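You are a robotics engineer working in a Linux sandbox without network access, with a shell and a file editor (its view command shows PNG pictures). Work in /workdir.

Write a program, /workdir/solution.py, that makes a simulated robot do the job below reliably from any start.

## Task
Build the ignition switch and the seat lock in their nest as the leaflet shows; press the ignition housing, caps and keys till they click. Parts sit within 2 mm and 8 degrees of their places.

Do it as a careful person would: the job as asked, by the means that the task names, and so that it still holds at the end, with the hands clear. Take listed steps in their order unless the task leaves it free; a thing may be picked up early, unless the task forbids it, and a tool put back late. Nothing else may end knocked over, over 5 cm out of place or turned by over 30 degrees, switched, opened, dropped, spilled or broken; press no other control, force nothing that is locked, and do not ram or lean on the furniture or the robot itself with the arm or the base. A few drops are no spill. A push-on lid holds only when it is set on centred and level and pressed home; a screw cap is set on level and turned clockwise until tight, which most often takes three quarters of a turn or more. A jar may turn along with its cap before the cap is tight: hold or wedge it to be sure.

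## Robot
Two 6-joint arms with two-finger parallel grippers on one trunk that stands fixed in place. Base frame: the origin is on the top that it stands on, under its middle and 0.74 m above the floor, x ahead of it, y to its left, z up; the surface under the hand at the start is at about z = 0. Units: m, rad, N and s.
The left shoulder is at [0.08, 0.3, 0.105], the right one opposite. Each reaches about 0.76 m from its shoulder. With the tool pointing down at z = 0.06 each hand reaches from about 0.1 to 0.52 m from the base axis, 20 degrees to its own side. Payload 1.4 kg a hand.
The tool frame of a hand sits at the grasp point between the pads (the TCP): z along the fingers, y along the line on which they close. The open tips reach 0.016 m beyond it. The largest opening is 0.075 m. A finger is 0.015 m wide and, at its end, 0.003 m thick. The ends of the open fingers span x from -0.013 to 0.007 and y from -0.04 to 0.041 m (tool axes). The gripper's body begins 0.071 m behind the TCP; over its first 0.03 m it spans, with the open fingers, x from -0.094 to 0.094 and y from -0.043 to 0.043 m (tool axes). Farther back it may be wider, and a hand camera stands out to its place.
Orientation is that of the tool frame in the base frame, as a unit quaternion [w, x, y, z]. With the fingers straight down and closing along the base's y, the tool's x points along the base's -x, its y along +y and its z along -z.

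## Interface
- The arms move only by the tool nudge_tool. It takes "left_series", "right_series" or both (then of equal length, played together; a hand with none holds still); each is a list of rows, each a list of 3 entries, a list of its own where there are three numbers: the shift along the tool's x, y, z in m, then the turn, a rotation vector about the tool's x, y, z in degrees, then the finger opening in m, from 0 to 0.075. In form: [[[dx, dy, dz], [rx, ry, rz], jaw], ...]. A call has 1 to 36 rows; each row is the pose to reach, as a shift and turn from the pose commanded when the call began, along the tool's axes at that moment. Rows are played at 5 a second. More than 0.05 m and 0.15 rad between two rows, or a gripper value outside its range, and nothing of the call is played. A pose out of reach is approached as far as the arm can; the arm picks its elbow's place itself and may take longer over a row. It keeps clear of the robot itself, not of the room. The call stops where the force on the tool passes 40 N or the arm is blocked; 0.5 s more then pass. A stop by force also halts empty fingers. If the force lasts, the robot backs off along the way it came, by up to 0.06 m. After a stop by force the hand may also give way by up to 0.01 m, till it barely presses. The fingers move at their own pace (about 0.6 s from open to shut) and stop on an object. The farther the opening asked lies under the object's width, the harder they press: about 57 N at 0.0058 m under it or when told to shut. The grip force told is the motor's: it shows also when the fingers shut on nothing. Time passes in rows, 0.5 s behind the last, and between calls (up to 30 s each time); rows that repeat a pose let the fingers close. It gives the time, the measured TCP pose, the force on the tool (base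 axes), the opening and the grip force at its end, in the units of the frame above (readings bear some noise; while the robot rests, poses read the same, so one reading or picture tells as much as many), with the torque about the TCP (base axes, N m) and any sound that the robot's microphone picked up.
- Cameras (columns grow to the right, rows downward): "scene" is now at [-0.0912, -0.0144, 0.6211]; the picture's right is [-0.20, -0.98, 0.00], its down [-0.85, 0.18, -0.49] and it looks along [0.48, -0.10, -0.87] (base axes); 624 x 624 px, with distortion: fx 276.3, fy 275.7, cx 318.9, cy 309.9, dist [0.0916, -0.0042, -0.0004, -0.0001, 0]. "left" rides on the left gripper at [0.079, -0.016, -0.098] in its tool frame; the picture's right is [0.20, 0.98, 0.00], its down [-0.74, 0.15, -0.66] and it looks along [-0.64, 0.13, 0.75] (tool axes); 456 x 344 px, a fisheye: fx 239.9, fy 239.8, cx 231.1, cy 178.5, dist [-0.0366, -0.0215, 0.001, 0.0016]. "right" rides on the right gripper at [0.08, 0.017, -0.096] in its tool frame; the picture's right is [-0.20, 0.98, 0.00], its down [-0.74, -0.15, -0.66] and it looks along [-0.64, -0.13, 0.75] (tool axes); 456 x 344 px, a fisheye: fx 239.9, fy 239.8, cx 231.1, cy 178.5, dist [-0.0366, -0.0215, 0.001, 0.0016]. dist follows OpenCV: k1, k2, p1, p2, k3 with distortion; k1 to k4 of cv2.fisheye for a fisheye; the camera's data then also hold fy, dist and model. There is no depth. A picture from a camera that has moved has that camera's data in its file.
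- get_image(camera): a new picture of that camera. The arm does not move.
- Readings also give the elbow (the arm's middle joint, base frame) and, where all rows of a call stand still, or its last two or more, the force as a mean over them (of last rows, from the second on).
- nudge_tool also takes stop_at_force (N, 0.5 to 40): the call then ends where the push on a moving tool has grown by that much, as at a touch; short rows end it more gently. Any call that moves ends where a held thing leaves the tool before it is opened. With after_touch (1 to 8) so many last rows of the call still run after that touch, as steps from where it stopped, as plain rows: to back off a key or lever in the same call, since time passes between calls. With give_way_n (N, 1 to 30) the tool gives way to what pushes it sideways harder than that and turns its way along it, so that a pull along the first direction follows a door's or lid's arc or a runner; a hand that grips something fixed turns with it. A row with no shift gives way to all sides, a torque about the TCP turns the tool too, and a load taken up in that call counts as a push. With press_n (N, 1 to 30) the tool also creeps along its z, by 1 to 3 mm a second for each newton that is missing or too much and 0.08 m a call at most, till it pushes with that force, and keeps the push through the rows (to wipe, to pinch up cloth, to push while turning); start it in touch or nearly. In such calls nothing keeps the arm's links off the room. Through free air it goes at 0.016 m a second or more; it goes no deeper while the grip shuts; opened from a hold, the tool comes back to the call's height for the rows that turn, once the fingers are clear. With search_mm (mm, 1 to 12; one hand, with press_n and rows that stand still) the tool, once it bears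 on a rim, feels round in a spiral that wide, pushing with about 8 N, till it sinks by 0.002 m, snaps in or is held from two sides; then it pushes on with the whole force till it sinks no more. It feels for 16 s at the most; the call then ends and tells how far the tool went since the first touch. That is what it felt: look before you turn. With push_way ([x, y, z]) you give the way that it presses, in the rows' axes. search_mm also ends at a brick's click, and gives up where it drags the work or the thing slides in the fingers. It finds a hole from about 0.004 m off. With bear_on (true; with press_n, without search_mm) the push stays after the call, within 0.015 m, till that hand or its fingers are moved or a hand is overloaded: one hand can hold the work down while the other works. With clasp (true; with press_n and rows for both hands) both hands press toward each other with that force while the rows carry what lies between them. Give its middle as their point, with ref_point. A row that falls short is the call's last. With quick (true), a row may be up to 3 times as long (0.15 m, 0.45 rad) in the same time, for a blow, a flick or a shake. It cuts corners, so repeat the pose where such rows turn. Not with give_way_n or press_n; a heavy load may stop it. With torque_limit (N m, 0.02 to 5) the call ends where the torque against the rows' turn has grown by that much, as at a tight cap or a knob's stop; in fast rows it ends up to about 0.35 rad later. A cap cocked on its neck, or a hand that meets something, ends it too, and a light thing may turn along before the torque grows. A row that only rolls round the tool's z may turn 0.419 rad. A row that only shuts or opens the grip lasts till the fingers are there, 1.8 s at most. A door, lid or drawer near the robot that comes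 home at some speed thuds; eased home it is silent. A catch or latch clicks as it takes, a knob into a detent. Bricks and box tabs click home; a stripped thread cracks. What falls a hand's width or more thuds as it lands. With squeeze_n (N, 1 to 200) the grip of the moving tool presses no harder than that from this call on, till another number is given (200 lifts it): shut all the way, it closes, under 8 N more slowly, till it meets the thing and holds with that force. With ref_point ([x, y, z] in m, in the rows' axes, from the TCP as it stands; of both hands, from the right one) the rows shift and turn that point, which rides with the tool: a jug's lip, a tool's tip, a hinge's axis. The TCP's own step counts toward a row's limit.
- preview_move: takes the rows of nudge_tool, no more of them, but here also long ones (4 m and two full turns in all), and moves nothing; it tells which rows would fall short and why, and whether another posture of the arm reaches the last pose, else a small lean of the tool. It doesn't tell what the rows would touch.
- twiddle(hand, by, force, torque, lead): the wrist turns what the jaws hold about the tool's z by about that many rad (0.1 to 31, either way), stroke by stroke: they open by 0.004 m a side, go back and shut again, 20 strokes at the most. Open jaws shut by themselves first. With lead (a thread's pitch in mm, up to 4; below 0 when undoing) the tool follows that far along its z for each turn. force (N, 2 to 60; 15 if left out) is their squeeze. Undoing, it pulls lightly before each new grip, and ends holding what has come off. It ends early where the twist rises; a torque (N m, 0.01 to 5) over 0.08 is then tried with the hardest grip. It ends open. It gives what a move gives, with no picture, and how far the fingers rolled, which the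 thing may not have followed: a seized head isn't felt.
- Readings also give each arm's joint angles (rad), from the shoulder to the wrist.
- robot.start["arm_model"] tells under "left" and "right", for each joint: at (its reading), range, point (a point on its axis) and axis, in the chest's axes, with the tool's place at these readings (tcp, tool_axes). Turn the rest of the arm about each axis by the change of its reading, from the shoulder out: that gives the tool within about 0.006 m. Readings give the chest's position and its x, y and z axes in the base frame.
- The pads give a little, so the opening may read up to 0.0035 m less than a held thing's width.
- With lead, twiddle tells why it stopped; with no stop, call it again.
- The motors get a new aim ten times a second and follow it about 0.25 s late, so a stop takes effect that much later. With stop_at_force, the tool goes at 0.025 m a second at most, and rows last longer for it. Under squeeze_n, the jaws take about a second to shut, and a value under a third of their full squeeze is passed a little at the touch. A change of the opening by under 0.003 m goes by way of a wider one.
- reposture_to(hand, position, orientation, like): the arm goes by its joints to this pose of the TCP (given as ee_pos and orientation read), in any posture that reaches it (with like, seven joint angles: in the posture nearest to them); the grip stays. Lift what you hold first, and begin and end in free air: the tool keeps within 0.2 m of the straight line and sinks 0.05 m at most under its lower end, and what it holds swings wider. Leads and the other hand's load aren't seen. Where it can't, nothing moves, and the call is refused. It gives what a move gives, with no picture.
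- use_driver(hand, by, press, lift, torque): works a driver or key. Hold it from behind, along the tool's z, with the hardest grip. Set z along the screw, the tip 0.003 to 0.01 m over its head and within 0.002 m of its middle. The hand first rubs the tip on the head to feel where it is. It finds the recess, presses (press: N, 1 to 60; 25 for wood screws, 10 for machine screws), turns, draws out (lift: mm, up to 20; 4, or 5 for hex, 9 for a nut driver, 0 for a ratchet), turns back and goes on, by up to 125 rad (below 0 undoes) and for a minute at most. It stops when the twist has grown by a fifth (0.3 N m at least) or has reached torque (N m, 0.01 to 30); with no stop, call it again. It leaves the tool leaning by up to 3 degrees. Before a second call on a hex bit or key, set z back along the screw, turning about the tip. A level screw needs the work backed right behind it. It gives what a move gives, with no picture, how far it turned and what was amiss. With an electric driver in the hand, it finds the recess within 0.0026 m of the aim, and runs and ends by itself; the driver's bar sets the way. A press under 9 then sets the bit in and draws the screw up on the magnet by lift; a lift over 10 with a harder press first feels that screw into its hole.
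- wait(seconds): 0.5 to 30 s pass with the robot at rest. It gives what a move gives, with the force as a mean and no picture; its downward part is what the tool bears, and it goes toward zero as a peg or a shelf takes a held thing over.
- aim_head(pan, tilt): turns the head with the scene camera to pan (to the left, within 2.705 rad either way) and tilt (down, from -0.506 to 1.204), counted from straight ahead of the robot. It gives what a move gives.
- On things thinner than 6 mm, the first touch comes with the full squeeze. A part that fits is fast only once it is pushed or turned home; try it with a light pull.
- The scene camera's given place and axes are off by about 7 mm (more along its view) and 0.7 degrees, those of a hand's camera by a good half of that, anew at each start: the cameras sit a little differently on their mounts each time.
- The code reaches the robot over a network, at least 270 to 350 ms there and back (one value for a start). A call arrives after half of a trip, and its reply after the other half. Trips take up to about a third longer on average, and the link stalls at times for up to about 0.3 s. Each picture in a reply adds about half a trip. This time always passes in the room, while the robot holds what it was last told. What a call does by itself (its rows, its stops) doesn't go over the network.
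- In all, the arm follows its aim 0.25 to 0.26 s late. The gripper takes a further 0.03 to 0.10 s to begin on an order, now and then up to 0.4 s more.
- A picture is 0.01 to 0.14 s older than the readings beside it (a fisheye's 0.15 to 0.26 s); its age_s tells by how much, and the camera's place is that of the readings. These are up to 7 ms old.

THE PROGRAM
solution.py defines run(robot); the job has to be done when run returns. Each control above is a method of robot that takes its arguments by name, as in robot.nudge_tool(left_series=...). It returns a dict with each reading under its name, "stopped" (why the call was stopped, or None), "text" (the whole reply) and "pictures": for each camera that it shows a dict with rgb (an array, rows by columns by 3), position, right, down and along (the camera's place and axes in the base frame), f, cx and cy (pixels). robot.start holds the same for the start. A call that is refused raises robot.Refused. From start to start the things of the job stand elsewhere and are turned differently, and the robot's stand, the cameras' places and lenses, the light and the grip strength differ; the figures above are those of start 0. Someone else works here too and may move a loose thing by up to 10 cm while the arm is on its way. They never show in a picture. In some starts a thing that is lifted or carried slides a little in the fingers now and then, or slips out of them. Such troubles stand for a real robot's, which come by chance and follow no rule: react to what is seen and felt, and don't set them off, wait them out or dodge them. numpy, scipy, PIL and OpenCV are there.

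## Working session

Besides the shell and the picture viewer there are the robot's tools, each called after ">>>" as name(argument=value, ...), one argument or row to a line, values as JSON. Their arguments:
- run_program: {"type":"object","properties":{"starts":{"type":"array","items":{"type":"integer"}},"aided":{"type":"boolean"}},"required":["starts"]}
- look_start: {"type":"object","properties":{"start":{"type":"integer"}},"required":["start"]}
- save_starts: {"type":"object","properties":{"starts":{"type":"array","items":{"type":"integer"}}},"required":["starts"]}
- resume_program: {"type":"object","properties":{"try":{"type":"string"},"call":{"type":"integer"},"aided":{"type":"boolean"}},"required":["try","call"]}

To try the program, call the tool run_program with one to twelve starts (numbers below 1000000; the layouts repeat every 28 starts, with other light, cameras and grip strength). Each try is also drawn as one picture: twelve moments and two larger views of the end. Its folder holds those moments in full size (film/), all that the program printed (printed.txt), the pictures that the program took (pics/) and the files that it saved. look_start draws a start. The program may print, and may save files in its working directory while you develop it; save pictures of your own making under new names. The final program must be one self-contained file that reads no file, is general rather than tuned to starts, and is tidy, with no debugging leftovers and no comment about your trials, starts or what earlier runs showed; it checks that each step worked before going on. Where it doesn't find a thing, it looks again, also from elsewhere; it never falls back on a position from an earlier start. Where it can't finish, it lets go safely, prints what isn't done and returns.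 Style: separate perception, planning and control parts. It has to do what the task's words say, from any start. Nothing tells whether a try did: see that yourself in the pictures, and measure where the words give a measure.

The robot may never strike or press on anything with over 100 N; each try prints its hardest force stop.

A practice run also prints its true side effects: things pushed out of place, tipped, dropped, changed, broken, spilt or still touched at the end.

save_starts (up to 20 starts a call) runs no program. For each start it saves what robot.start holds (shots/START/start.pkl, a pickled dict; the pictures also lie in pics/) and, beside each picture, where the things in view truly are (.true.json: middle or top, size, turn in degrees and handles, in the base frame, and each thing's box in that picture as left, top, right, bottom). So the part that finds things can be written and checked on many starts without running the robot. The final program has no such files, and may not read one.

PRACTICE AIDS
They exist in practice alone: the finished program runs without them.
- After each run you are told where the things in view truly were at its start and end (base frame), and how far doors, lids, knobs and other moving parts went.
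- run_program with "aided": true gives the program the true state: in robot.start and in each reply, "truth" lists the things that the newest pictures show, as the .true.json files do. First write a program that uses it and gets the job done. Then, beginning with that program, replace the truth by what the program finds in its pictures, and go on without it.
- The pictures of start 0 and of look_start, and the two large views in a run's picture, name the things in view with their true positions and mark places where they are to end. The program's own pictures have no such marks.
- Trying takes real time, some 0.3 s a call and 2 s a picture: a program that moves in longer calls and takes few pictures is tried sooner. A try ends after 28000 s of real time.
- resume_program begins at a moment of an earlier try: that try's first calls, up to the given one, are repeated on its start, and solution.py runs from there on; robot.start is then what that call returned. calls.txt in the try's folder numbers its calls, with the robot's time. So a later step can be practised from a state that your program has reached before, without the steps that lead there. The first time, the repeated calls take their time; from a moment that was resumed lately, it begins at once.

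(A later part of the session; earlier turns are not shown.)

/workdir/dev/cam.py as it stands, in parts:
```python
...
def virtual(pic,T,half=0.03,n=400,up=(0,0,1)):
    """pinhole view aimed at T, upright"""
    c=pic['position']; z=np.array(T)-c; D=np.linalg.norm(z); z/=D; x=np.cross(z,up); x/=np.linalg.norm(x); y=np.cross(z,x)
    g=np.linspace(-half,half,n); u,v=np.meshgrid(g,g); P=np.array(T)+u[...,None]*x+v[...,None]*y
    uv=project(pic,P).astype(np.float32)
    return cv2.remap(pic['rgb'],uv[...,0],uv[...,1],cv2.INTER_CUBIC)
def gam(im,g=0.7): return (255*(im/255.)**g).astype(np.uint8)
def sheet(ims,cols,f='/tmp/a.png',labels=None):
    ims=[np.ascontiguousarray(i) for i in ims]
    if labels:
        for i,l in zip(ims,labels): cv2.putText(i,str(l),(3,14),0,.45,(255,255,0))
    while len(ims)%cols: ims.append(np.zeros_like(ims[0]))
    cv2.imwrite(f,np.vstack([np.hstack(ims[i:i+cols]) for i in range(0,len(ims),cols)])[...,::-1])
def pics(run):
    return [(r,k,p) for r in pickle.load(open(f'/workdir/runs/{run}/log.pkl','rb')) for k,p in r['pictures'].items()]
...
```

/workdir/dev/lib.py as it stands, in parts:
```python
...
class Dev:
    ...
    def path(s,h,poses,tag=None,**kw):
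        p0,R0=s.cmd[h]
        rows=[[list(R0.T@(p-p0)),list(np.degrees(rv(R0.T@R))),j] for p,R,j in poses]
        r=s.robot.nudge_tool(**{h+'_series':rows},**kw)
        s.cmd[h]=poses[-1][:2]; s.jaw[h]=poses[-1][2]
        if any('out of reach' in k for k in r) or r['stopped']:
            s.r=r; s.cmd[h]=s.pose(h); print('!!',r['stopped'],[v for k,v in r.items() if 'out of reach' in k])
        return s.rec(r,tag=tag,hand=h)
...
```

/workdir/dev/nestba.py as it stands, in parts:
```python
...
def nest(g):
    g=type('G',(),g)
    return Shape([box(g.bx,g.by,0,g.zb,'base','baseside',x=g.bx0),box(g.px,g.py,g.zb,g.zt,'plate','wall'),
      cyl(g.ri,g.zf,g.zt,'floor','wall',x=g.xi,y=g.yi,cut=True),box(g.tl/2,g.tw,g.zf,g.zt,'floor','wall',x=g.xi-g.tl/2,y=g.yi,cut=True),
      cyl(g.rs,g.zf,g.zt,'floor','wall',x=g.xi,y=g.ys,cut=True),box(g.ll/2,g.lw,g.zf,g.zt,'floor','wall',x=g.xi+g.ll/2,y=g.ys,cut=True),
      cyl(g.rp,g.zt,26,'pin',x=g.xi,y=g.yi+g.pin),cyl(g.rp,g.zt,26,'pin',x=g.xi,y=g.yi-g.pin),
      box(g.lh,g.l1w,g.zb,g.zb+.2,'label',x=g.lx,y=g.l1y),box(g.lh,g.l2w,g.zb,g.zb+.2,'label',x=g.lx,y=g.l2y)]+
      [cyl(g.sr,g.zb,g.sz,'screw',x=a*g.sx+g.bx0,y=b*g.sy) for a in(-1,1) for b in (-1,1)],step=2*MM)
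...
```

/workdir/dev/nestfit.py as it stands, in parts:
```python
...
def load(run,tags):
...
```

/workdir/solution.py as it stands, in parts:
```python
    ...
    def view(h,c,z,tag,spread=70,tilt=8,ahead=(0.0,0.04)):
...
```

View /workdir/start0/pics/000_scene.png

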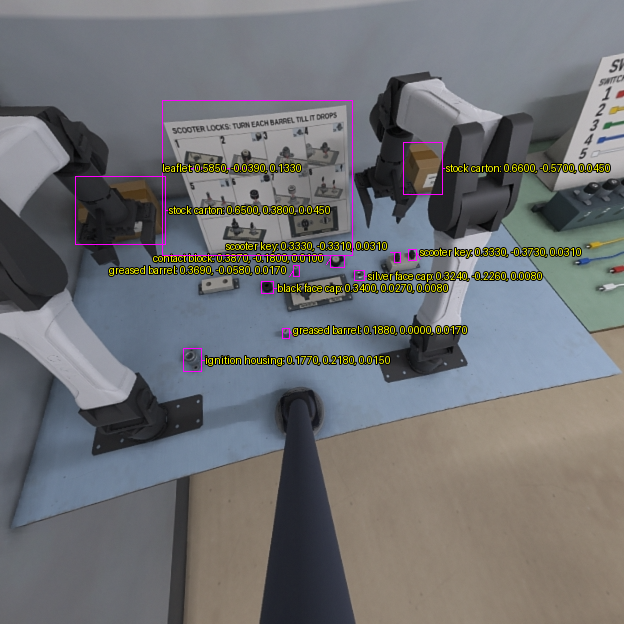

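```bash
cd /workdir/dev; cat > /tmp/v.py <<'E'
import sys; sys.path.insert(0,'/workdir/dev')
import cam, numpy as np, cv2
for run in ('007_start0','007_start20'):
    P=cam.pics(run); print(run,[(i,k,r['tag']) for i,(r,k,p) in enumerate(P)])
P=cam.pics('007_start0')
ims=[];L=[]
for r,k,p in P:
    if r['tag'].startswith('held') or 'held' in r['tag']:
        ims.append(cv2.resize(cam.gam(p['rgb'][70:230,150:310],.8),None,fx=2.5,fy=2.5,interpolation=cv2.INTER_CUBIC)); L.append(k+' '+r['tag'])
cam.sheet(ims,4,labels=L)
E
python /tmp/v.py
```

```text
007_start0 [(0, 'right', 'jaw'), (1, 'left', 'jaw'), (2, 'right', 'jaw'), (3, 'left', 'jaw'), (4, 'right', 'jaw'), (5, 'left', 'jaw'), (6, 'right', 'jaw'), (7, 'left', 'jaw'), (8, 'right', 'jaw'), (9, 'left', 'jaw'), (10, 'left', 'leaf'), (11, 'left', 'leaf'), (12, 'left', 'leaf'), (13, 'left', 'leaf'), (14, 'left', 'leaf'), (15, 'left', 'leaf'), (16, 'right', 'leaf'), (17, 'right', 'leaf'), (18, 'right', 'leaf'), (19, 'right', 'leaf'), (20, 'right', 'leaf'), (21, 'right', 'leaf'), (22, 'right', 'above contact block'), (23, 'right', 'at contact block'), (24, 'right', 'grip contact block'), (25, 'right', 'held contact block'), (26, 'left', 'show contact block 88 0'), (27, 'left', 'show contact block 55 0'), (28, 'left', 'show contact block 15 0'), (29, 'left', 'show contact block 15 45'), (30, 'left', 'show contact block 15 90'), (31, 'left', 'show contact block 15 -45'), (32, 'left', 'show contact block 15 -90'), (33, 'left', 'show contact block 55 -90'), (34, 'right', 'held contact block'), (35, 'right', 'above scooter key'), (36, 'right', 'at scooter key'), (37, 'right', 'grip scooter key'), (38, 'right', 'held scooter key'), (39, 'left', 'show scooter key 88 0'), (40, 'left', 'show scooter key 55 0'), (41, 'left', 'show scooter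 key 15 0'), (42, 'left', 'show scooter key 15 45'), (43, 'left', 'show scooter key 15 90'), (44, 'left', 'show scooter key 15 -45'), (45, 'left', 'show scooter key 15 -90'), (46, 'left', 'show scooter key 55 -90'), (47, 'right', 'held scooter key')]
007_start20 [(0, 'right', 'above silver face cap'), (1, 'right', 'at silver face cap'), (2, 'right', 'grip silver face cap'), (3, 'right', 'held silver face cap'), (4, 'left', 'show silver face cap 88 0'), (5, 'left', 'show silver face cap 55 0'), (6, 'left', 'show silver face cap 15 0'), (7, 'left', 'show silver face cap 15 45'), (8, 'left', 'show silver face cap 15 90'), (9, 'left', 'show silver face cap 15 -45'), (10, 'left', 'show silver face cap 15 -90'), (11, 'left', 'show silver face cap 55 -90'), (12, 'right', 'held silver face cap'), (13, 'right', 'above greased barrel'), (14, 'right', 'at greased barrel'), (15, 'right', 'grip greased barrel'), (16, 'right', 'held greased barrel'), (17, 'left', 'show greased barrel 88 0'), (18, 'left', 'show greased barrel 55 0'), (19, 'left', 'show greased barrel 15 0'), (20, 'left', 'show greased barrel 15 45'), (21, 'left', 'show greased barrel 15 90'), (22, 'left', 'show greased barrel 15 -45'), (23, 'left', 'show greased barrel 15 -90'), (24, 'left', 'show greased barrel 55 -90'), (25, 'right', 'held greased barrel')]
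```

View /tmp/a.png

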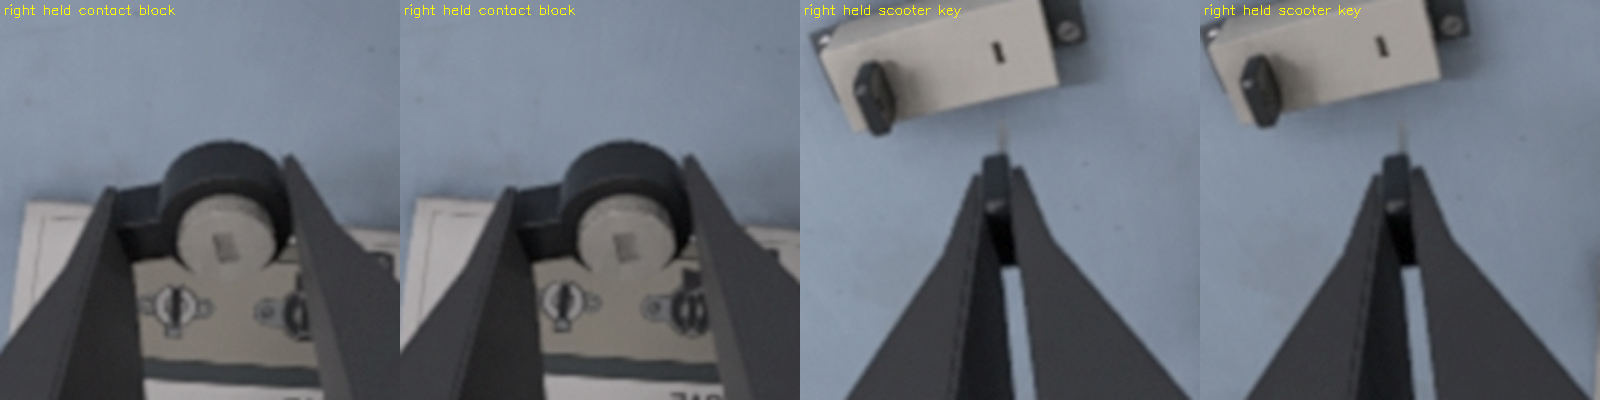

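```bash
cd /workdir/dev; cat > /tmp/v.py <<'E'
import sys; sys.path.insert(0,'/workdir/dev')
import cam, numpy as np, cv2
for run in ('007_start11','007_start6'):
    P=cam.pics(run); print(run,[(i,k,r['tag']) for i,(r,k,p) in enumerate(P)])
ims=[];L=[]
for run in ('007_start11','007_start6','007_start20'):
  for r,k,p in cam.pics(run):
    if r['tag'].startswith(('held','at ')):
        ims.append(cv2.resize(cam.gam(p['rgb'][80:220,160:300],.8),None,fx=2.2,fy=2.2,interpolation=cv2.INTER_CUBIC)); L.append(k+' '+r['tag'])
cam.sheet(ims,6,labels=L)
E
python /tmp/v.py
```

```text
007_start11 [(0, 'right', 'above ignition housing'), (1, 'right', 'at ignition housing'), (2, 'right', 'grip ignition housing'), (3, 'right', 'held ignition housing'), (4, 'left', 'show ignition housing 88 0'), (5, 'left', 'show ignition housing 55 0'), (6, 'left', 'show ignition housing 15 0'), (7, 'left', 'show ignition housing 15 45'), (8, 'left', 'show ignition housing 15 90'), (9, 'left', 'show ignition housing 15 -45'), (10, 'left', 'show ignition housing 15 -90'), (11, 'left', 'show ignition housing 55 -90'), (12, 'right', 'held ignition housing'), (13, 'right', 'above greased barrel'), (14, 'right', 'at greased barrel'), (15, 'right', 'grip greased barrel'), (16, 'right', 'held greased barrel'), (17, 'left', 'show greased barrel 88 0'), (18, 'left', 'show greased barrel 55 0'), (19, 'left', 'show greased barrel 15 0'), (20, 'left', 'show greased barrel 15 45'), (21, 'left', 'show greased barrel 15 90'), (22, 'left', 'show greased barrel 15 -45'), (23, 'left', 'show greased barrel 15 -90'), (24, 'left', 'show greased barrel 55 -90'), (25, 'right', 'held greased barrel')]
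007_start6 [(0, 'right', 'above seat lock housing'), (1, 'right', 'at seat lock housing'), (2, 'right', 'grip seat lock housing'), (3, 'right', 'held seat lock housing'), (4, 'left', 'show seat lock housing 88 0'), (5, 'left', 'show seat lock housing 55 0'), (6, 'left', 'show seat lock housing 15 0'), (7, 'left', 'show seat lock housing 15 45'), (8, 'left', 'show seat lock housing 15 90'), (9, 'left', 'show seat lock housing 15 -45'), (10, 'left', 'show seat lock housing 15 -90'), (11, 'left', 'show seat lock housing 55 -90'), (12, 'right', 'held seat lock housing'), (13, 'right', 'above black face cap'), (14, 'right', 'at black face cap'), (15, 'right', 'grip black face cap'), (16, 'right', 'held black face cap'), (17, 'left', 'show black face cap 88 0'), (18, 'left', 'show black face cap 55 0'), (19, 'left', 'show black face cap 15 0'), (20, 'left', 'show black face cap 15 45'), (21, 'left', 'show black face cap 15 90'), (22, 'left', 'show black face cap 15 -45'), (23, 'left', 'show black face cap 15 -90'), (24, 'left', 'show black face cap 55 -90'), (25, 'right', 'held black face cap')]
```

View /tmp/a.png

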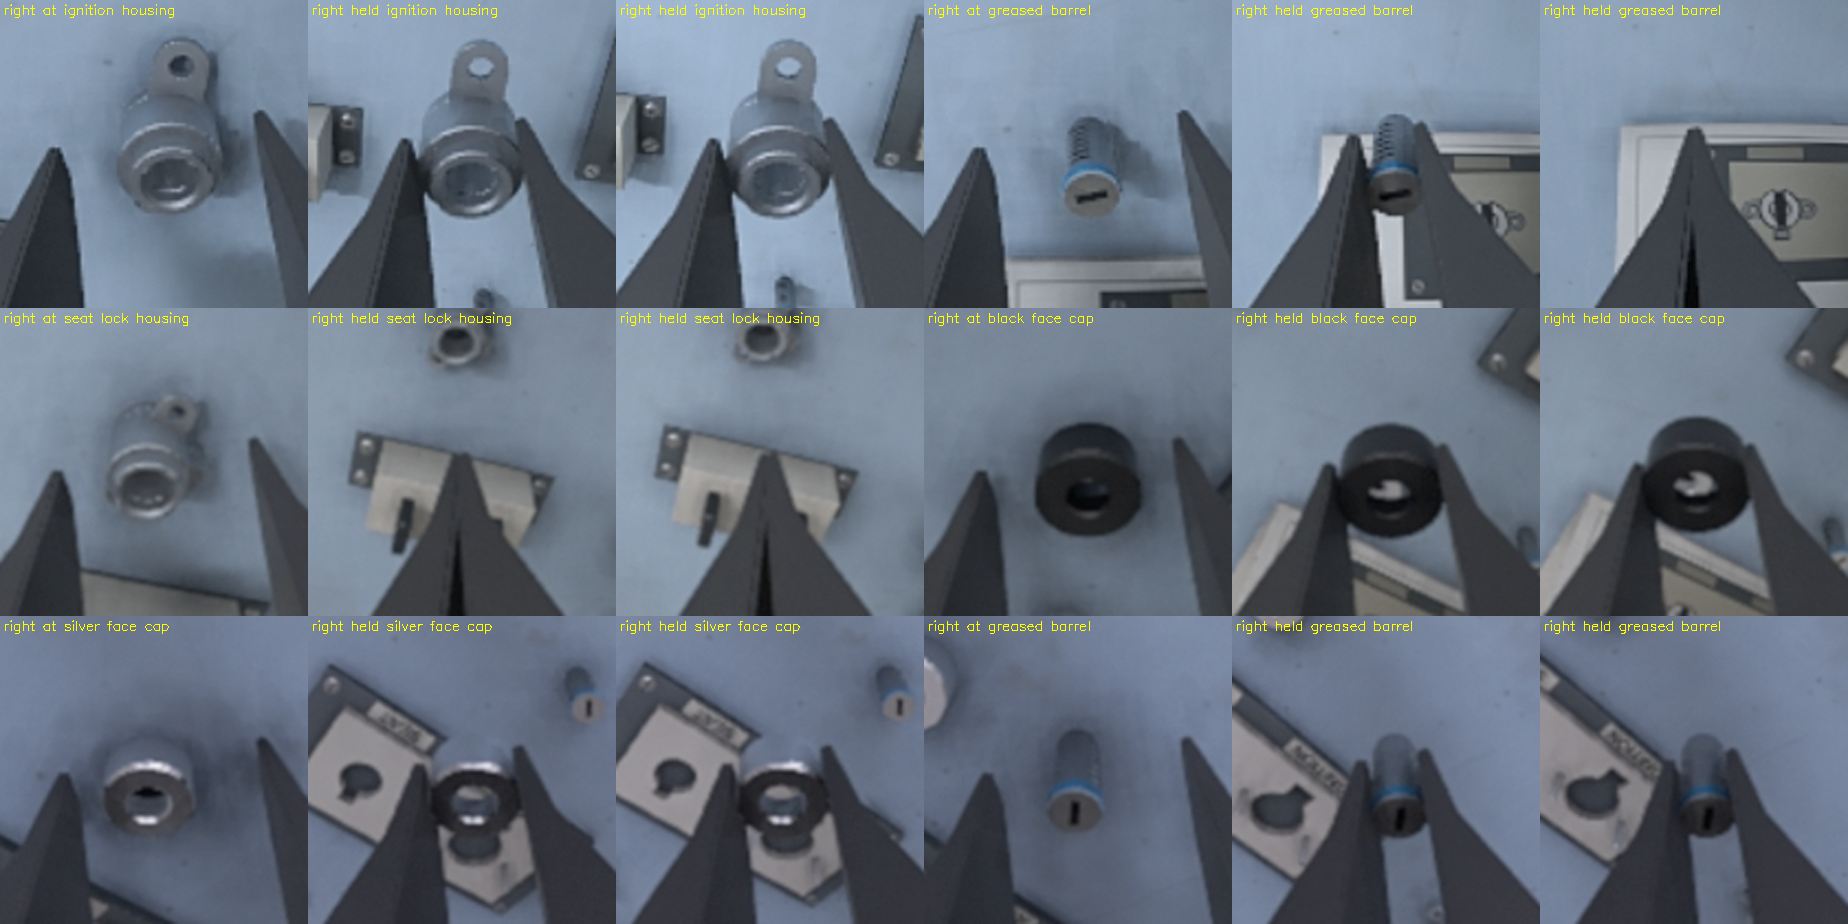

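```bash
cd /workdir/dev
cat > /tmp/v.py <<'E'
import sys; sys.path.insert(0,'/workdir/dev')
import cam, numpy as np, cv2
P=cam.pics('007_start0'); ims=[];L=[]
for i in (0,4,8,1,5,9):
    r,k,p=P[i]; ims.append(cv2.resize(cam.gam(p['rgb'][100:300,60:420],.6),None,fx=1.7,fy=1.7,interpolation=cv2.INTER_CUBIC)); L.append(k+' %.4f'%r['state'][k+'_opening'])
cam.sheet(ims,3,labels=L)
import pickle
for s in range(0,28,3):
    p=pickle.load(open(f'../shots/{s}/start.pkl','rb'))['pictures']
    print(s,[np.median(p[k]['rgb'][20:100,150:300].reshape(-1,3),0) for k in('left','right')])
E
python /tmp/v.py; head -c 1500 ../runs/008_start2/calls.txt; ls ../runs/008_start2 ../runs/008_start2/pics | head -20
```

```text
0 [array([106., 123., 142.]), array([112., 125., 142.])]
3 [array([140., 153., 170.]), array([ 99., 108., 114.])]
6 [array([106., 121., 133.]), array([113., 129., 147.])]
9 [array([ 84., 103., 124.]), array([119., 143., 172.])]
12 [array([105., 122., 143.]), array([ 97., 114., 134.])]
15 [array([126., 135., 146.]), array([148., 165., 183.])]
18 [array([138., 149., 158.]), array([138., 148., 160.])]
21 [array([118., 135., 154.]), array([106., 110., 113.])]
24 [array([124., 141., 164.]), array([126., 135., 150.])]
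27 [array([154., 176., 191.]), array([133., 152., 170.])]
1 2.4 s nudge_tool
2 6.3 s nudge_tool
3 7.9 s nudge_tool
4 8.2 s get_image
5 12.2 s nudge_tool
6 12.5 s get_image
7 15.3 s nudge_tool
8 15.6 s get_image
9 19.0 s nudge_tool
10 20.6 s nudge_tool
11 20.9 s get_image
12 22.1 s nudge_tool
13 24.3 s nudge_tool
14 25.9 s nudge_tool
15 26.3 s get_image
16 30.7 s nudge_tool
17 30.9 s get_image
18 33.9 s nudge_tool
19 34.3 s get_image
20 38.1 s nudge_tool
21 38.4 s get_image
22 42.1 s nudge_tool
23 42.4 s get_image
24 44.6 s nudge_tool
25 44.9 s get_image
26 46.3 s nudge_tool
27 47.8 s nudge_tool
28 48.2 s get_image
29 49.4 s nudge_tool
30 50.9 s nudge_tool
31 51.1 s get_image
32 52.4 s nudge_tool
33 53.8 s nudge_tool
34 54.1 s get_image
35 55.3 s nudge_tool
36 56.7 s nudge_tool
37 57.1 s get_image
38 58.2 s nudge_tool
39 59.7 s nudge_tool
40 60.0 s get_image
41 61.1 s nudge_tool
42 62.6 s nudge_tool
43 62.9 s get_image
44 64.1 s nudge_tool
45 65.6 s nudge_tool
46 65.9 s get_image
47 67.1 s nudge_tool
48 68.5 s nudge_tool
49 68.9 s get_image
50 70.1 s nudge_tool
51 71.5 s nudge_tool
52 73.1 s nudge_tool
53 73.4 s get_image
54 75.6 s nudge_tool
55 75.9 s get_image
56 78.7 s nudge_tool
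57 79.0 s get_image
58 80.4 s nudge_tool
59 82.9 s nudge_tool
60 84.5 s nudge_tool
61 84.8 s get_image
62 87.2 s nudge_tool
63 87.5 s get_image
64 89.7 s nudge_tool
65 90.0 s get_image
66 91.4 s nudge_tool
67 93.1 s nudge_tool
68 94.8 s nudge_tool
69 95.1 s get_image
70 99.6 s nudge_tool
71 99.9 s get_image
72 102.3 s nudge_tool
73 102.6 s get_image
74 10../runs/008_start2:
calls.txt
film
film.png
log.pkl
pics
printed.txt
solution.py

../runs/008_start2/pics:
000_left.json
000_left.png
000_right.json
000_right.png
000_scene.json
000_scene.png
005_right.json
005_right.png
008_right.json
008_right.png
```

View /tmp/a.png

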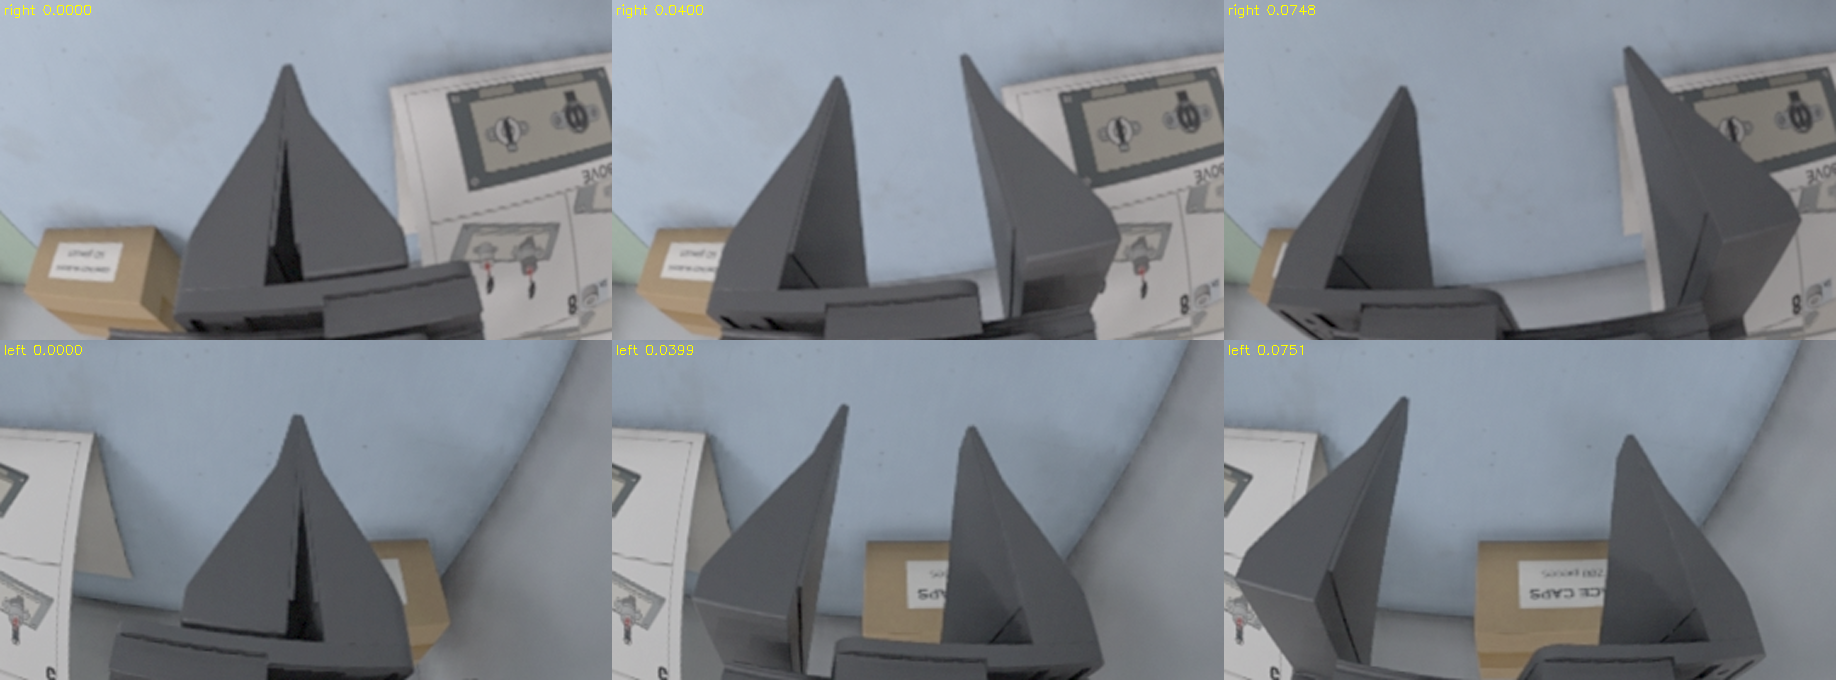

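```bash
mkdir -p /workdir/src; cd /workdir/src; cat > a_geometry.py <<'E'
"""Builds the scooter's ignition switch and seat lock in their nest.

Lengths are in metres (the drawings of the parts in millimetres), angles in radians.
A pose is a 4 x 4 matrix.  The world frame is that of the nest: its origin lies on the
table under the nest's middle, x points away from the robot and z up.
"""
from collections import namedtuple
from itertools import product

import cv2
import numpy as np
from scipy.spatial.transform import Rotation

MM = 1e-3
DEG = np.pi / 180
X, Y, Z = np.eye(3)
HANDS = ("left", "right")


# ======================================================================== geometry

def skew(v):
    return np.array([[0, -v[2], v[1]], [v[2], 0, -v[0]], [-v[1], v[0], 0]])


def rotation(vector):
    return cv2.Rodrigues(np.asarray(vector, float))[0]


def rotvec(matrix):
    return Rotation.from_matrix(matrix, assume_valid=True).as_rotvec()


def frame(axes=np.eye(3), origin=(0, 0, 0)):
    pose = np.eye(4)
    pose[:3, :3], pose[:3, 3] = axes, origin
    return pose


def shift(x=0.0, y=0.0, z=0.0):
    return frame(origin=(x, y, z))


def turn(axis, angle):
    return frame(rotation(axis * angle))


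def twist(step):
    """The pose for three shifts and a rotation vector."""
    return frame(rotation(step[3:]), step[:3])


def untwist(pose):
    return np.concatenate([pose[:3, 3], rotvec(pose[:3, :3])])


def inverse(pose):
    return frame(pose[:3, :3].T, -pose[:3, :3].T @ pose[:3, 3])


def adjoint(pose):
    """Carries a small twist from a frame's own axes into those that it is given in."""
    matrix = np.zeros((6, 6))
    matrix[:3, :3] = matrix[3:, 3:] = pose[:3, :3]
    matrix[:3, 3:] = skew(pose[:3, 3]) @ pose[:3, :3]
    return matrix


def apply(pose, points):
    return points @ pose[:3, :3].T + pose[:3, 3]


def unit(vectors):
    return vectors / (np.linalg.norm(vectors, axis=-1, keepdims=True) + 1e-12)


def heading(vector):
    return np.arctan2(vector[1], vector[0])


def wrap(angle, period=2 * np.pi):
    return (angle + period / 2) % period - period / 2


def flat_distance(a, b):
    return np.hypot(a[0, 3] - b[0, 3], a[1, 3] - b[1, 3])


def tilt_of(pose):
    return np.arccos(np.clip(pose[2, 2], -1, 1))
E
cat > b_shapes.py <<'E'


# ======================================================================== perception: solid models

# Brightness and warmth of a material against the mat: on its sides, and facing up.
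Paint = namedtuple("Paint", "side up")


class Cone:
    """An upright cone frustum or cylinder; with cut, a hole of that form."""

    def __init__(self, paint, z0, z1, r0, r1=None, x=0, y=0, cut=False):
        r1 = r0 if r1 is None else r1
        self.paint, self.cut = paint, cut
        self.middle = np.array([x, y]) * MM
        self.ends = (z0 * MM, z1 * MM)
        self.slope = (r1 - r0) / (z1 - z0)
        self.radius = (r0 - self.slope * z0) * MM
        scale = 1 / np.hypot(1, self.slope)
        self.faces = [[0, 0, -self.slope * scale, scale, *self.middle], [0, 0, -1, 0, 0, 0], [0, 0, 1, 0, 0, 0]]
        around = np.arange(12) * np.pi / 6
        self.corners = MM * np.array([[x + r * np.cos(a), y + r * np.sin(a), z]
                                      for r, z in ((r0, z0), (r1, z1)) for a in around])

    def span(self, eye, rays):
        """Where the rays enter and leave, and through which faces."""
        dx, dy, dz = rays
        ox, oy = (float(v) for v in eye[:2] - self.middle)
        radius, growth = float(self.radius + self.slope * eye[2]), self.slope * dz
        a = dx * dx + dy * dy - growth * growth + 1e-9
        mid = (radius * growth - ox * dx - oy * dy) / a
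        square = mid * mid - (ox * ox + oy * oy - radius * radius) / a
        half = np.sqrt(np.abs(square))
        enter, leave = mid - half, np.where(square > 0, mid + half, -1)
        if self.slope:
            steep, widening = a < 0, growth > 0
            enter, leave = (np.where(steep, np.where(widening, mid + half, -9), enter),
                            np.where(steep, np.where(widening, 9, mid - half), leave))
        low, high = (float(z - eye[2]) / dz for z in self.ends)
        first, last = np.minimum(low, high), np.maximum(low, high)
        down = (dz < 0).view(np.int8)
        return (np.maximum(enter, first), np.minimum(leave, last),
                (first > enter) * (1 + down), (last < leave) * (2 - down))


class Wedge:
    """The solid between two level rectangles, each (z, least x, most x, least y, most y)."""

    def __init__(self, paint, low, high, cut=False):
        self.paint, self.cut = paint, cut
        low, high = np.array(low) * MM, np.array(high) * MM
        slope = (high - low) / (high[0] - low[0])
        planes = [[0, 0, -1, -low[0]], [0, 0, 1, high[0]]]
        for k, (axis, sign) in enumerate(product((X, Y), (-1, 1)), 1):
            planes.append(sign * np.append(axis - slope[k] * Z, low[k] - slope[k] * low[0]))
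        self.planes = np.array(planes)
        self.faces = [[*unit(plane[:3]), 0, 0, 0] for plane in self.planes]
        self.corners = np.array([[x, y, s[0]] for s in (low, high) for x in s[1:3] for y in s[3:5]])

    def span(self, eye, rays):
        speed = self.planes[:, :3].astype(np.float32) @ rays + 1e-12
        reach = (self.planes[:, 3] - self.planes[:, :3] @ eye).astype(np.float32)[:, None] / speed
        enter, leave = np.where(speed < 0, reach, -9), np.where(speed > 0, reach, 9)
        faces = (leave.argmin(0) if self.cut else enter.argmax(0)).astype(np.int8)
        return enter.max(0), leave.min(0), faces, faces


def block(paint, z0, z1, half_x, half_y, x=0, y=0, cut=False):
    sides = (x - half_x, x + half_x, y - half_y, y + half_y)
    return Wedge(paint, (z0, *sides), (z1, *sides), cut)


class Shape:
    """A union of solids, less those that are cuts."""

    def __init__(self, solids):
        self.solids = solids
        self.cut = np.array([s.cut for s in solids])
        self.first_face = np.cumsum([0] + [len(s.faces) for s in solids])
        self.faces = np.array([f for s in solids for f in s.faces], np.float32)
        self.faces[:, :4] *= np.array([1 - 2 * s.cut for s in solids for _ in s.faces])[:, None]
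        self.paints = np.array([s.paint for s in solids for _ in s.faces], np.float32)
        self.corners = np.vstack([s.corners for s in solids if not s.cut])
        self.low, self.high = self.corners.min(0), self.corners.max(0)
        self.middle = (self.low + self.high) / 2
        self.bounds = Wedge(None, *([z / MM, *np.c_[self.low, self.high][:2].ravel() / MM * 1.05]
                                    for z in (self.low[2], self.high[2])))

    def cast(self, eye, rays):
        """For rays (3 x n) from the eye: the distance to the first face, and its number or -1."""
        depth, face = np.full(rays.shape[1], 9, np.float32), np.full(rays.shape[1], -1)
        enter, leave = self.bounds.span(eye, rays)[:2]
        near = np.flatnonzero(enter < leave)
        rays = np.ascontiguousarray(rays[:, near])
        enter, leave, face_in, face_out = (np.array(v) for v in zip(*(s.span(eye, rays) for s in self.solids)))
        cut = self.cut[:, None]
        hits = np.where(cut, leave, enter)
        behind = hits[:, None] + np.float32(2e-6)
        inside = (behind > enter) & (behind < leave)
        real = (enter < leave) & (hits > 0) & inside[:, ~self.cut].any(1) & ~inside[:, self.cut].any(1)
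        solid, ray = np.where(real, hits, 9).argmin(0), np.arange(len(near))
        met = real[solid, ray]
        depth[near[met]] = hits[solid, ray][met]
        face[near[met]] = (self.first_face[solid] + np.where(cut, face_out, face_in)[solid, ray])[met]
        return depth, face

    def render(self, pose, eye, rays):
        """Depth, face numbers and expected tones along a grid of rays, all given in the world."""
        eye = apply(inverse(pose), eye)
        local = pose[:3, :3].T.astype(np.float32) @ rays.reshape(-1, 3).T + 1e-9
        depth, face = self.cast(eye, local)
        met = np.flatnonzero(face >= 0)
        faces, ray = self.faces[face[met]], local[:, met].T
        normal = faces[:, :3].copy()
        normal[:, :2] += faces[:, 3:4] * unit(eye[:2] + ray[:, :2] * depth[met, None] - faces[:, 4:])
        mirrored = ray - 2 * (ray * normal).sum(1, keepdims=True) * normal
        sky = np.clip(0.5 + 1.5 * mirrored @ pose[2, :3], 0, 1)[:, None]
        tones = np.zeros((len(face), 2), np.float32)
        tones[met] = self.paints[face[met], 0] * (1 - sky) + self.paints[face[met], 1] * sky
        grid = rays.shape[:-1]
        return depth.reshape(grid), face.reshape(grid), tones.reshape(*grid, 2)


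Body = namedtuple("Body", "shape pose")
E
cat > d_vision.py <<'E'


# ======================================================================== perception: pictures

def blur(image, sigma):
    return cv2.GaussianBlur(image, (0, 0), sigma).reshape(image.shape)


def sample(image, pixels):
    return cv2.remap(image, pixels.astype(np.float32), None, cv2.INTER_LINEAR)


class View:
    """One picture: its lens, its camera's pose, and its colours as tones against the mat."""

    WARMTH_GAIN = 2.0
    HAND_ROWS = 262     # the gripper's body fills a hand camera's picture below this row

    def __init__(self, picture):
        u, _, vt = np.linalg.svd(np.array([picture["right"], picture["down"], picture["along"]]).T)
        self.pose = frame(u @ vt, picture["position"])
        self.focal = np.array([picture["f"], picture["fy"]])
        self.centre = np.array([picture["cx"], picture["cy"]])
        self.rgb = np.asarray(picture["rgb"], np.float32)
        self.valid = np.ones(self.rgb.shape[:2], np.float32)
        k, angle = picture["dist"], np.linspace(0, 1.15, 600)
        if picture["model"] == "fisheye":
            radius = angle * np.polyval([k[3], k[2], k[1], k[0], 1], angle ** 2)
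            self.valid[self.rgb.max(2) < 3] = 0
            self.valid[self.HAND_ROWS:] = 0
        else:
            angle = angle[angle < 1.0]
            radius = np.tan(angle) * np.polyval([k[4], k[1], k[0], 1], np.tan(angle) ** 2)
        self.lens = angle, radius
        self.fingers = []
        self.tones = self._tones()

    def _tones(self):
        colours = self.rgb[::4, ::4][self.valid[::4, ::4] > 0]
        blueness = (colours[:, 2] - colours[:, 0]) / (colours.sum(1) + 60)
        mat = np.median(colours[blueness > np.percentile(blueness, 95) - 0.03], axis=0)
        ratio = self.rgb / mat
        brightness = ratio.mean(2)
        warmth = self.WARMTH_GAIN * (ratio[..., 0] - ratio[..., 2]) / (0.5 + 0.5 * brightness)
        return np.dstack([brightness - 1, warmth]).astype(np.float32)

    @property
    def eye(self):
        return self.pose[:3, 3]

    def pixels(self, points):
        seen = apply(inverse(self.pose), points)
        off_axis = np.hypot(seen[..., 0], seen[..., 1]) + 1e-12
        radius = np.interp(np.arctan2(off_axis, seen[..., 2]), *self.lens, right=3)
        return seen[..., :2] * (radius / off_axis)[..., None] * self.focal + self.centre

    def rays(self, pixels):
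        flat = (pixels - self.centre) / self.focal
        radius = np.hypot(flat[..., 0], flat[..., 1]) + 1e-12
        angle = np.interp(radius, *self.lens[::-1])
        seen = np.concatenate([flat * (np.sin(angle) / radius)[..., None], np.cos(angle)[..., None]], -1)
        return seen @ self.pose[:3, :3].T

    def on_level(self, pixels, height):
        rays = self.rays(pixels)
        return self.eye + rays * (height - self.eye[2]) / np.minimum(rays[..., 2:], -1e-3)

    def size_of(self, body):
        """How many pixels across the body appears."""
        return np.ptp(self.pixels(apply(body.pose, body.shape.corners)), axis=0).max()

    def shows(self, point, border=0):
        u, v = self.pixels(point)
        rows, columns = self.valid.shape
        return border <= u < columns - border and border <= v < rows - border and self.valid[int(v), int(u)] > 0


class Patch:
    """The part of a view round some points, on a grid of the given step."""

    def __init__(self, view, points, margin, step, hiding=(), depth=9):
        pixels = view.pixels(points)
        size = np.array(view.valid.shape[::-1])
        self.low = np.clip(pixels.min(0) - margin, -20, size - 10)
        self.step, self.view = step, view
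        high = np.clip(pixels.max(0) + margin, self.low + 12 * step, size + 20)
        self.grid = np.dstack(np.meshgrid(*(np.arange(a, b, step) for a, b in zip(self.low, high))))
        self.rays = view.rays(self.grid).astype(np.float32)
        self.tones = sample(blur(view.tones, 0.45 * step) if step > 1.2 else view.tones, self.grid)
        valid = sample(view.valid, self.grid) > 0.99
        for body in hiding:
            valid &= body.shape.render(body.pose, view.eye, self.rays)[0] >= depth
        self.valid = cv2.erode(valid.astype(np.float32), np.ones((2 * int(np.ceil(2 / step)) + 1,) * 2))

    def detail(self, image, sigma):
        """The image less its surroundings, judged from the valid pixels alone."""
        valid = self.valid[..., None]
        return (image - blur(image * valid, sigma) / (blur(valid, sigma) + 1e-3)) * valid


Match = namedtuple("Match", "score pose")


def best_match(view, shape, poses, reach, hiding=(), across=28):
    """Slides a rendering of each pose over the view by up to reach pixels; the best one.

    The score is 1 for a perfect likeness.  The pose is moved sideways as seen from the camera.
    """
    points = np.vstack([apply(pose, shape.corners) for pose in poses])
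    step = max(0.8, view.size_of(Body(shape, poses[0])) / across)
    model = Patch(view, points, 5 * step, step)
    model.valid[:] = 1
    slack = int(np.ceil(reach / step))
    seen = Patch(view, points, (5 + slack) * step, step, hiding)
    actual = seen.detail(blur(seen.tones, 0.6), 4)
    if any(a < m for a, m in zip(actual.shape, model.tones.shape)):
        return Match(-1, poses[0])
    power = (actual ** 2).sum(2)
    best = Match(-1, poses[0])
    for pose in poses:
        _, face, tones = shape.render(pose, view.eye, model.rays)
        support = cv2.dilate((face >= 0).astype(np.float32), np.ones((5, 5)))
        expected = model.detail(blur(tones, np.hypot(0.6, 0.8 / step)), 4) * support[..., None]
        energy = (expected ** 2).sum(2)
        shared, found, visible = (cv2.matchTemplate(a, b, cv2.TM_CCORR)
                                  for a, b in ((actual, expected), (power, support), (seen.valid, energy)))
        score = 2 * shared / (found + visible + 0.2 * (energy.sum() - visible) + 1e-6)
        _, top, _, where = cv2.minMaxLoc(score)
        if top > best.score:
            middle = apply(pose, shape.middle)
            ray = view.rays(view.pixels(middle) + seen.low - model.low + np.array(where) * step)
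            moved = view.eye + ray * np.linalg.norm(middle - view.eye) - middle
            best = Match(top, frame(origin=moved) @ pose)
    return best


Fit = namedtuple("Fit", "pose information likeness visible")


class Fitter:
    """Fits a shape's pose to a patch; each face's tone is free to differ from its paint."""

    SHARPNESS = 0.8         # blur of the lens, in pixels
    SURROUND = 3.0          # tones are compared with their surroundings over so many grid steps
    PAINT_SPREAD = 0.2
    NOISE = 0.02
    CORRELATION = 12        # so many neighbouring pixels count as one reading

    def __init__(self, patch):
        self.patch = patch
        self.sigma = np.hypot(0.6, self.SHARPNESS / patch.step)
        self.actual = patch.detail(blur(patch.tones, 0.6), self.SURROUND)
        along_u, along_v = np.gradient(patch.rays, axis=1), np.gradient(patch.rays, axis=0)
        area = (np.cross(along_u, along_v) * patch.rays).sum(2, keepdims=True) + 1e-12
        self.dual = np.cross(along_v, patch.rays) / area, np.cross(patch.rays, along_u) / area

    def explain(self, shape, pose):
        """Renders the shape and chooses the faces' tones; keeps what the pose step needs."""
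        patch = self.patch
        self.depth, face, tones = shape.render(pose, patch.view.eye, patch.rays)
        self.body = face >= 0
        counts = np.bincount(face[self.body], minlength=1)
        self.faces = np.argsort(-counts)[:min(30, max(1, (counts >= 3).sum()))]
        layers = blur(np.dstack([tones, face[..., None] == self.faces]).astype(np.float32), self.sigma)
        self.used = cv2.dilate(self.body.astype(np.float32), np.ones((5, 5))) * patch.valid > 0
        detail = patch.detail(layers, self.SURROUND)[self.used]
        actual, self.basis = self.actual[self.used], detail[:, 2:]
        self.weight = np.ones(len(actual), np.float32)
        for _ in range(2):
            self.inverse = np.linalg.inv((self.basis.T * self.weight) @ self.basis + np.eye(len(self.faces))
                                         * self.CORRELATION * (self.NOISE / self.PAINT_SPREAD) ** 2)
            self.repaint = self.inverse @ ((self.basis.T * self.weight) @ (actual - detail[:, :2]))
            self.residual = actual - detail[:, :2] - self.basis @ self.repaint
            error = (self.residual ** 2).sum(1)
            self.noise = np.median(np.append(error, 0)) + self.NOISE ** 2 / 4
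            self.weight = 1 / (1 + error / (9 * self.noise))
        self.image = (layers[..., :2] + layers[..., 2:] @ self.repaint).astype(np.float32)
        self.likeness = 1 - error.sum() / ((actual ** 2).sum() + 1e-6)

    def slopes(self, pose):
        """How the used pixels change with a twist of the pose in its own axes."""
        patch = self.patch
        depth = cv2.erode(self.depth, np.ones((5, 5)))[..., None]
        pull = sum(np.gradient(self.image, axis=axis)[..., None] * (dual / depth)[:, :, None]
                   for axis, dual in zip((1, 0), self.dual)) @ pose[:3, :3]
        points = apply(inverse(pose), patch.view.eye + patch.rays * np.minimum(depth, 1))
        slopes = -np.concatenate([pull, np.cross(points[:, :, None], pull)], -1)
        slopes = slopes.reshape(*depth.shape[:2], 12).astype(np.float32)
        return patch.detail(slopes, self.SURROUND)[self.used].reshape(-1, 2, 6)

    def normal_equations(self, slopes):
        matrix, vector = 0, 0
        for channel in range(2):
            weighted = slopes[:, channel].T.astype(float) * self.weight
            coupling = weighted @ self.basis
            matrix += weighted @ slopes[:, channel] - coupling @ self.inverse @ coupling.T
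            vector += weighted @ self.residual[:, channel]
        scale = 1 / (self.noise * self.CORRELATION)
        return matrix * scale, vector * scale


def fit_pose(view, shape, pose, spread, hiding=(), start=None, across=(30, 70), rounds=4):
    """Refines a pose that is known to within spread (six numbers, or a covariance, in its own axes)."""
    prior = np.linalg.inv(spread if np.ndim(spread) == 2 else np.diag(np.square(spread)))
    found = pose if start is None else start
    for size in across:
        step = max(0.6, view.size_of(Body(shape, found)) / size)
        fitter = Fitter(Patch(view, apply(found, shape.corners), 7 * step, step, hiding))
        for _ in range(rounds):
            fitter.explain(shape, found)
            matrix, vector = fitter.normal_equations(fitter.slopes(found))
            change = np.linalg.solve(matrix + prior, vector - prior @ untwist(inverse(pose) @ found))
            found = found @ twist(change)
            if change @ (matrix + prior) @ change < 0.5:
                break
    visible = (fitter.body * fitter.patch.valid).sum() / (fitter.body.sum() + 1)
    return Fit(found, matrix, fitter.likeness, visible)
E
cd ../dev; cat > mods.py <<'E'
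# loads src modules into one namespace
import glob,os
def text(upto='z'): return ''.join(open(f).read() for f in sorted(glob.glob('/workdir/src/*.py')) if os.path.basename(f)[0]<=upto)
for _f in sorted(glob.glob('/workdir/src/*.py')): exec(compile(open(_f).read(),_f,'exec'))
np.set_printoptions(precision=2,suppress=True,linewidth=190)
cv2.setNumThreads(1)
E
python -c "import scipy,numpy,cv2; print(scipy.__version__,numpy.__version__,cv2.__version__)"; python -c "
from mods import *
print(rotvec(rotation([.1,.2,.3])))"
```

```text
1.16.1 2.3.5 4.12.0Traceback (most recent call last):
  File "<string>", line 3, in <module>
    print(rotvec(rotation([.1,.2,.3])))
          ~~~~~~^^^^^^^^^^^^^^^^^^^^^^
  File "/workdir/src/a_geometry.py", line 31, in rotvec
    return Rotation.from_matrix(matrix, assume_valid=True).as_rotvec()
           ~~~~~~~~~~~~~~~~~~~~^^^^^^^^^^^^^^^^^^^^^^^^^^^
  File "scipy/spatial/transform/_rotation.pyx", line 1014, in scipy.spatial.transform._rotation.Rotation.from_matrix
TypeError: from_matrix() got an unexpected keyword argument 'assume_valid'
```

```bash
cd /workdir/dev; sed -i 's/    return Rotation.from_matrix(matrix, assume_valid=True).as_rotvec()/    return cv2.Rodrigues(np.ascontiguousarray(matrix))[0].ravel()/' ../src/a_geometry.py
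cat > /tmp/v.py <<'E'
import sys; sys.path.insert(0,'/workdir/dev')
import cam, numpy as np, cv2
ims=[];L=[]
for run,name in (('007_start11','ignition housing'),('007_start6','seat lock housing'),('007_start0','contact block'),('007_start20','greased barrel')):
  for r,k,p in cam.pics(run):
    if r['tag'].startswith('show '+name) and r['tag'].split()[-2:] in (['88','0'],['55','0'],['15','0'],['15','90'],['15','-90'],['55','-90']) and run!='007_start6':
        c=[t['centre'] for t in r['truth'] if t['name']==name]; c=max(c,key=lambda c:c[2]) if c else r['state']['right_ee_pos']
        ims.append(cam.gam(cam.virtual(p,c,.04,300),.6)); L.append(r['tag'][5:])
cam.sheet(ims,6,labels=L)
for run in ('006_start4','006_start6','006_start12','006_start20'):
    print(run,[(r['tag']) for r,k,p in cam.pics(run)])
E
python /tmp/v.py
```

```text
006_start4 ['black face cap', 'black face cap', 'silver face cap', 'silver face cap', 'key', 'key', 'nestI', 'nestI', 'nestS', 'nestS', 'seat lock housing', 'seat lock housing', 'greased barrel', 'greased barrel', 'greased barrel', 'silver face cap', 'silver face cap', 'nestI', 'nestI']
006_start6 ['contact block', 'contact block', 'black face cap', 'black face cap', 'key', 'key', 'nestS', 'nestS', 'greased barrel', 'greased barrel', 'nestI', 'nestI', 'nestS', 'nestS']
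006_start12 ['seat lock housing', 'seat lock housing', 'greased barrel', 'greased barrel', 'silver face cap', 'silver face cap', 'nestI', 'nestI', 'nestS', 'nestS', 'contact block', 'contact block', 'greased barrel', 'greased barrel', 'ignition housing', 'ignition housing', 'black face cap', 'black face cap', 'nestI', 'nestI', 'nestS', 'nestS']
006_start20 ['greased barrel', 'greased barrel', 'greased barrel', 'black face cap', 'black face cap', 'silver face cap', 'silver face cap', 'key', 'key', 'nestI', 'nestI', 'nestS', 'nestS', 'seat lock housing', 'seat lock housing', 'greased barrel', 'greased barrel', 'silver face cap', 'silver face cap', 'nestI', 'nestI']
```

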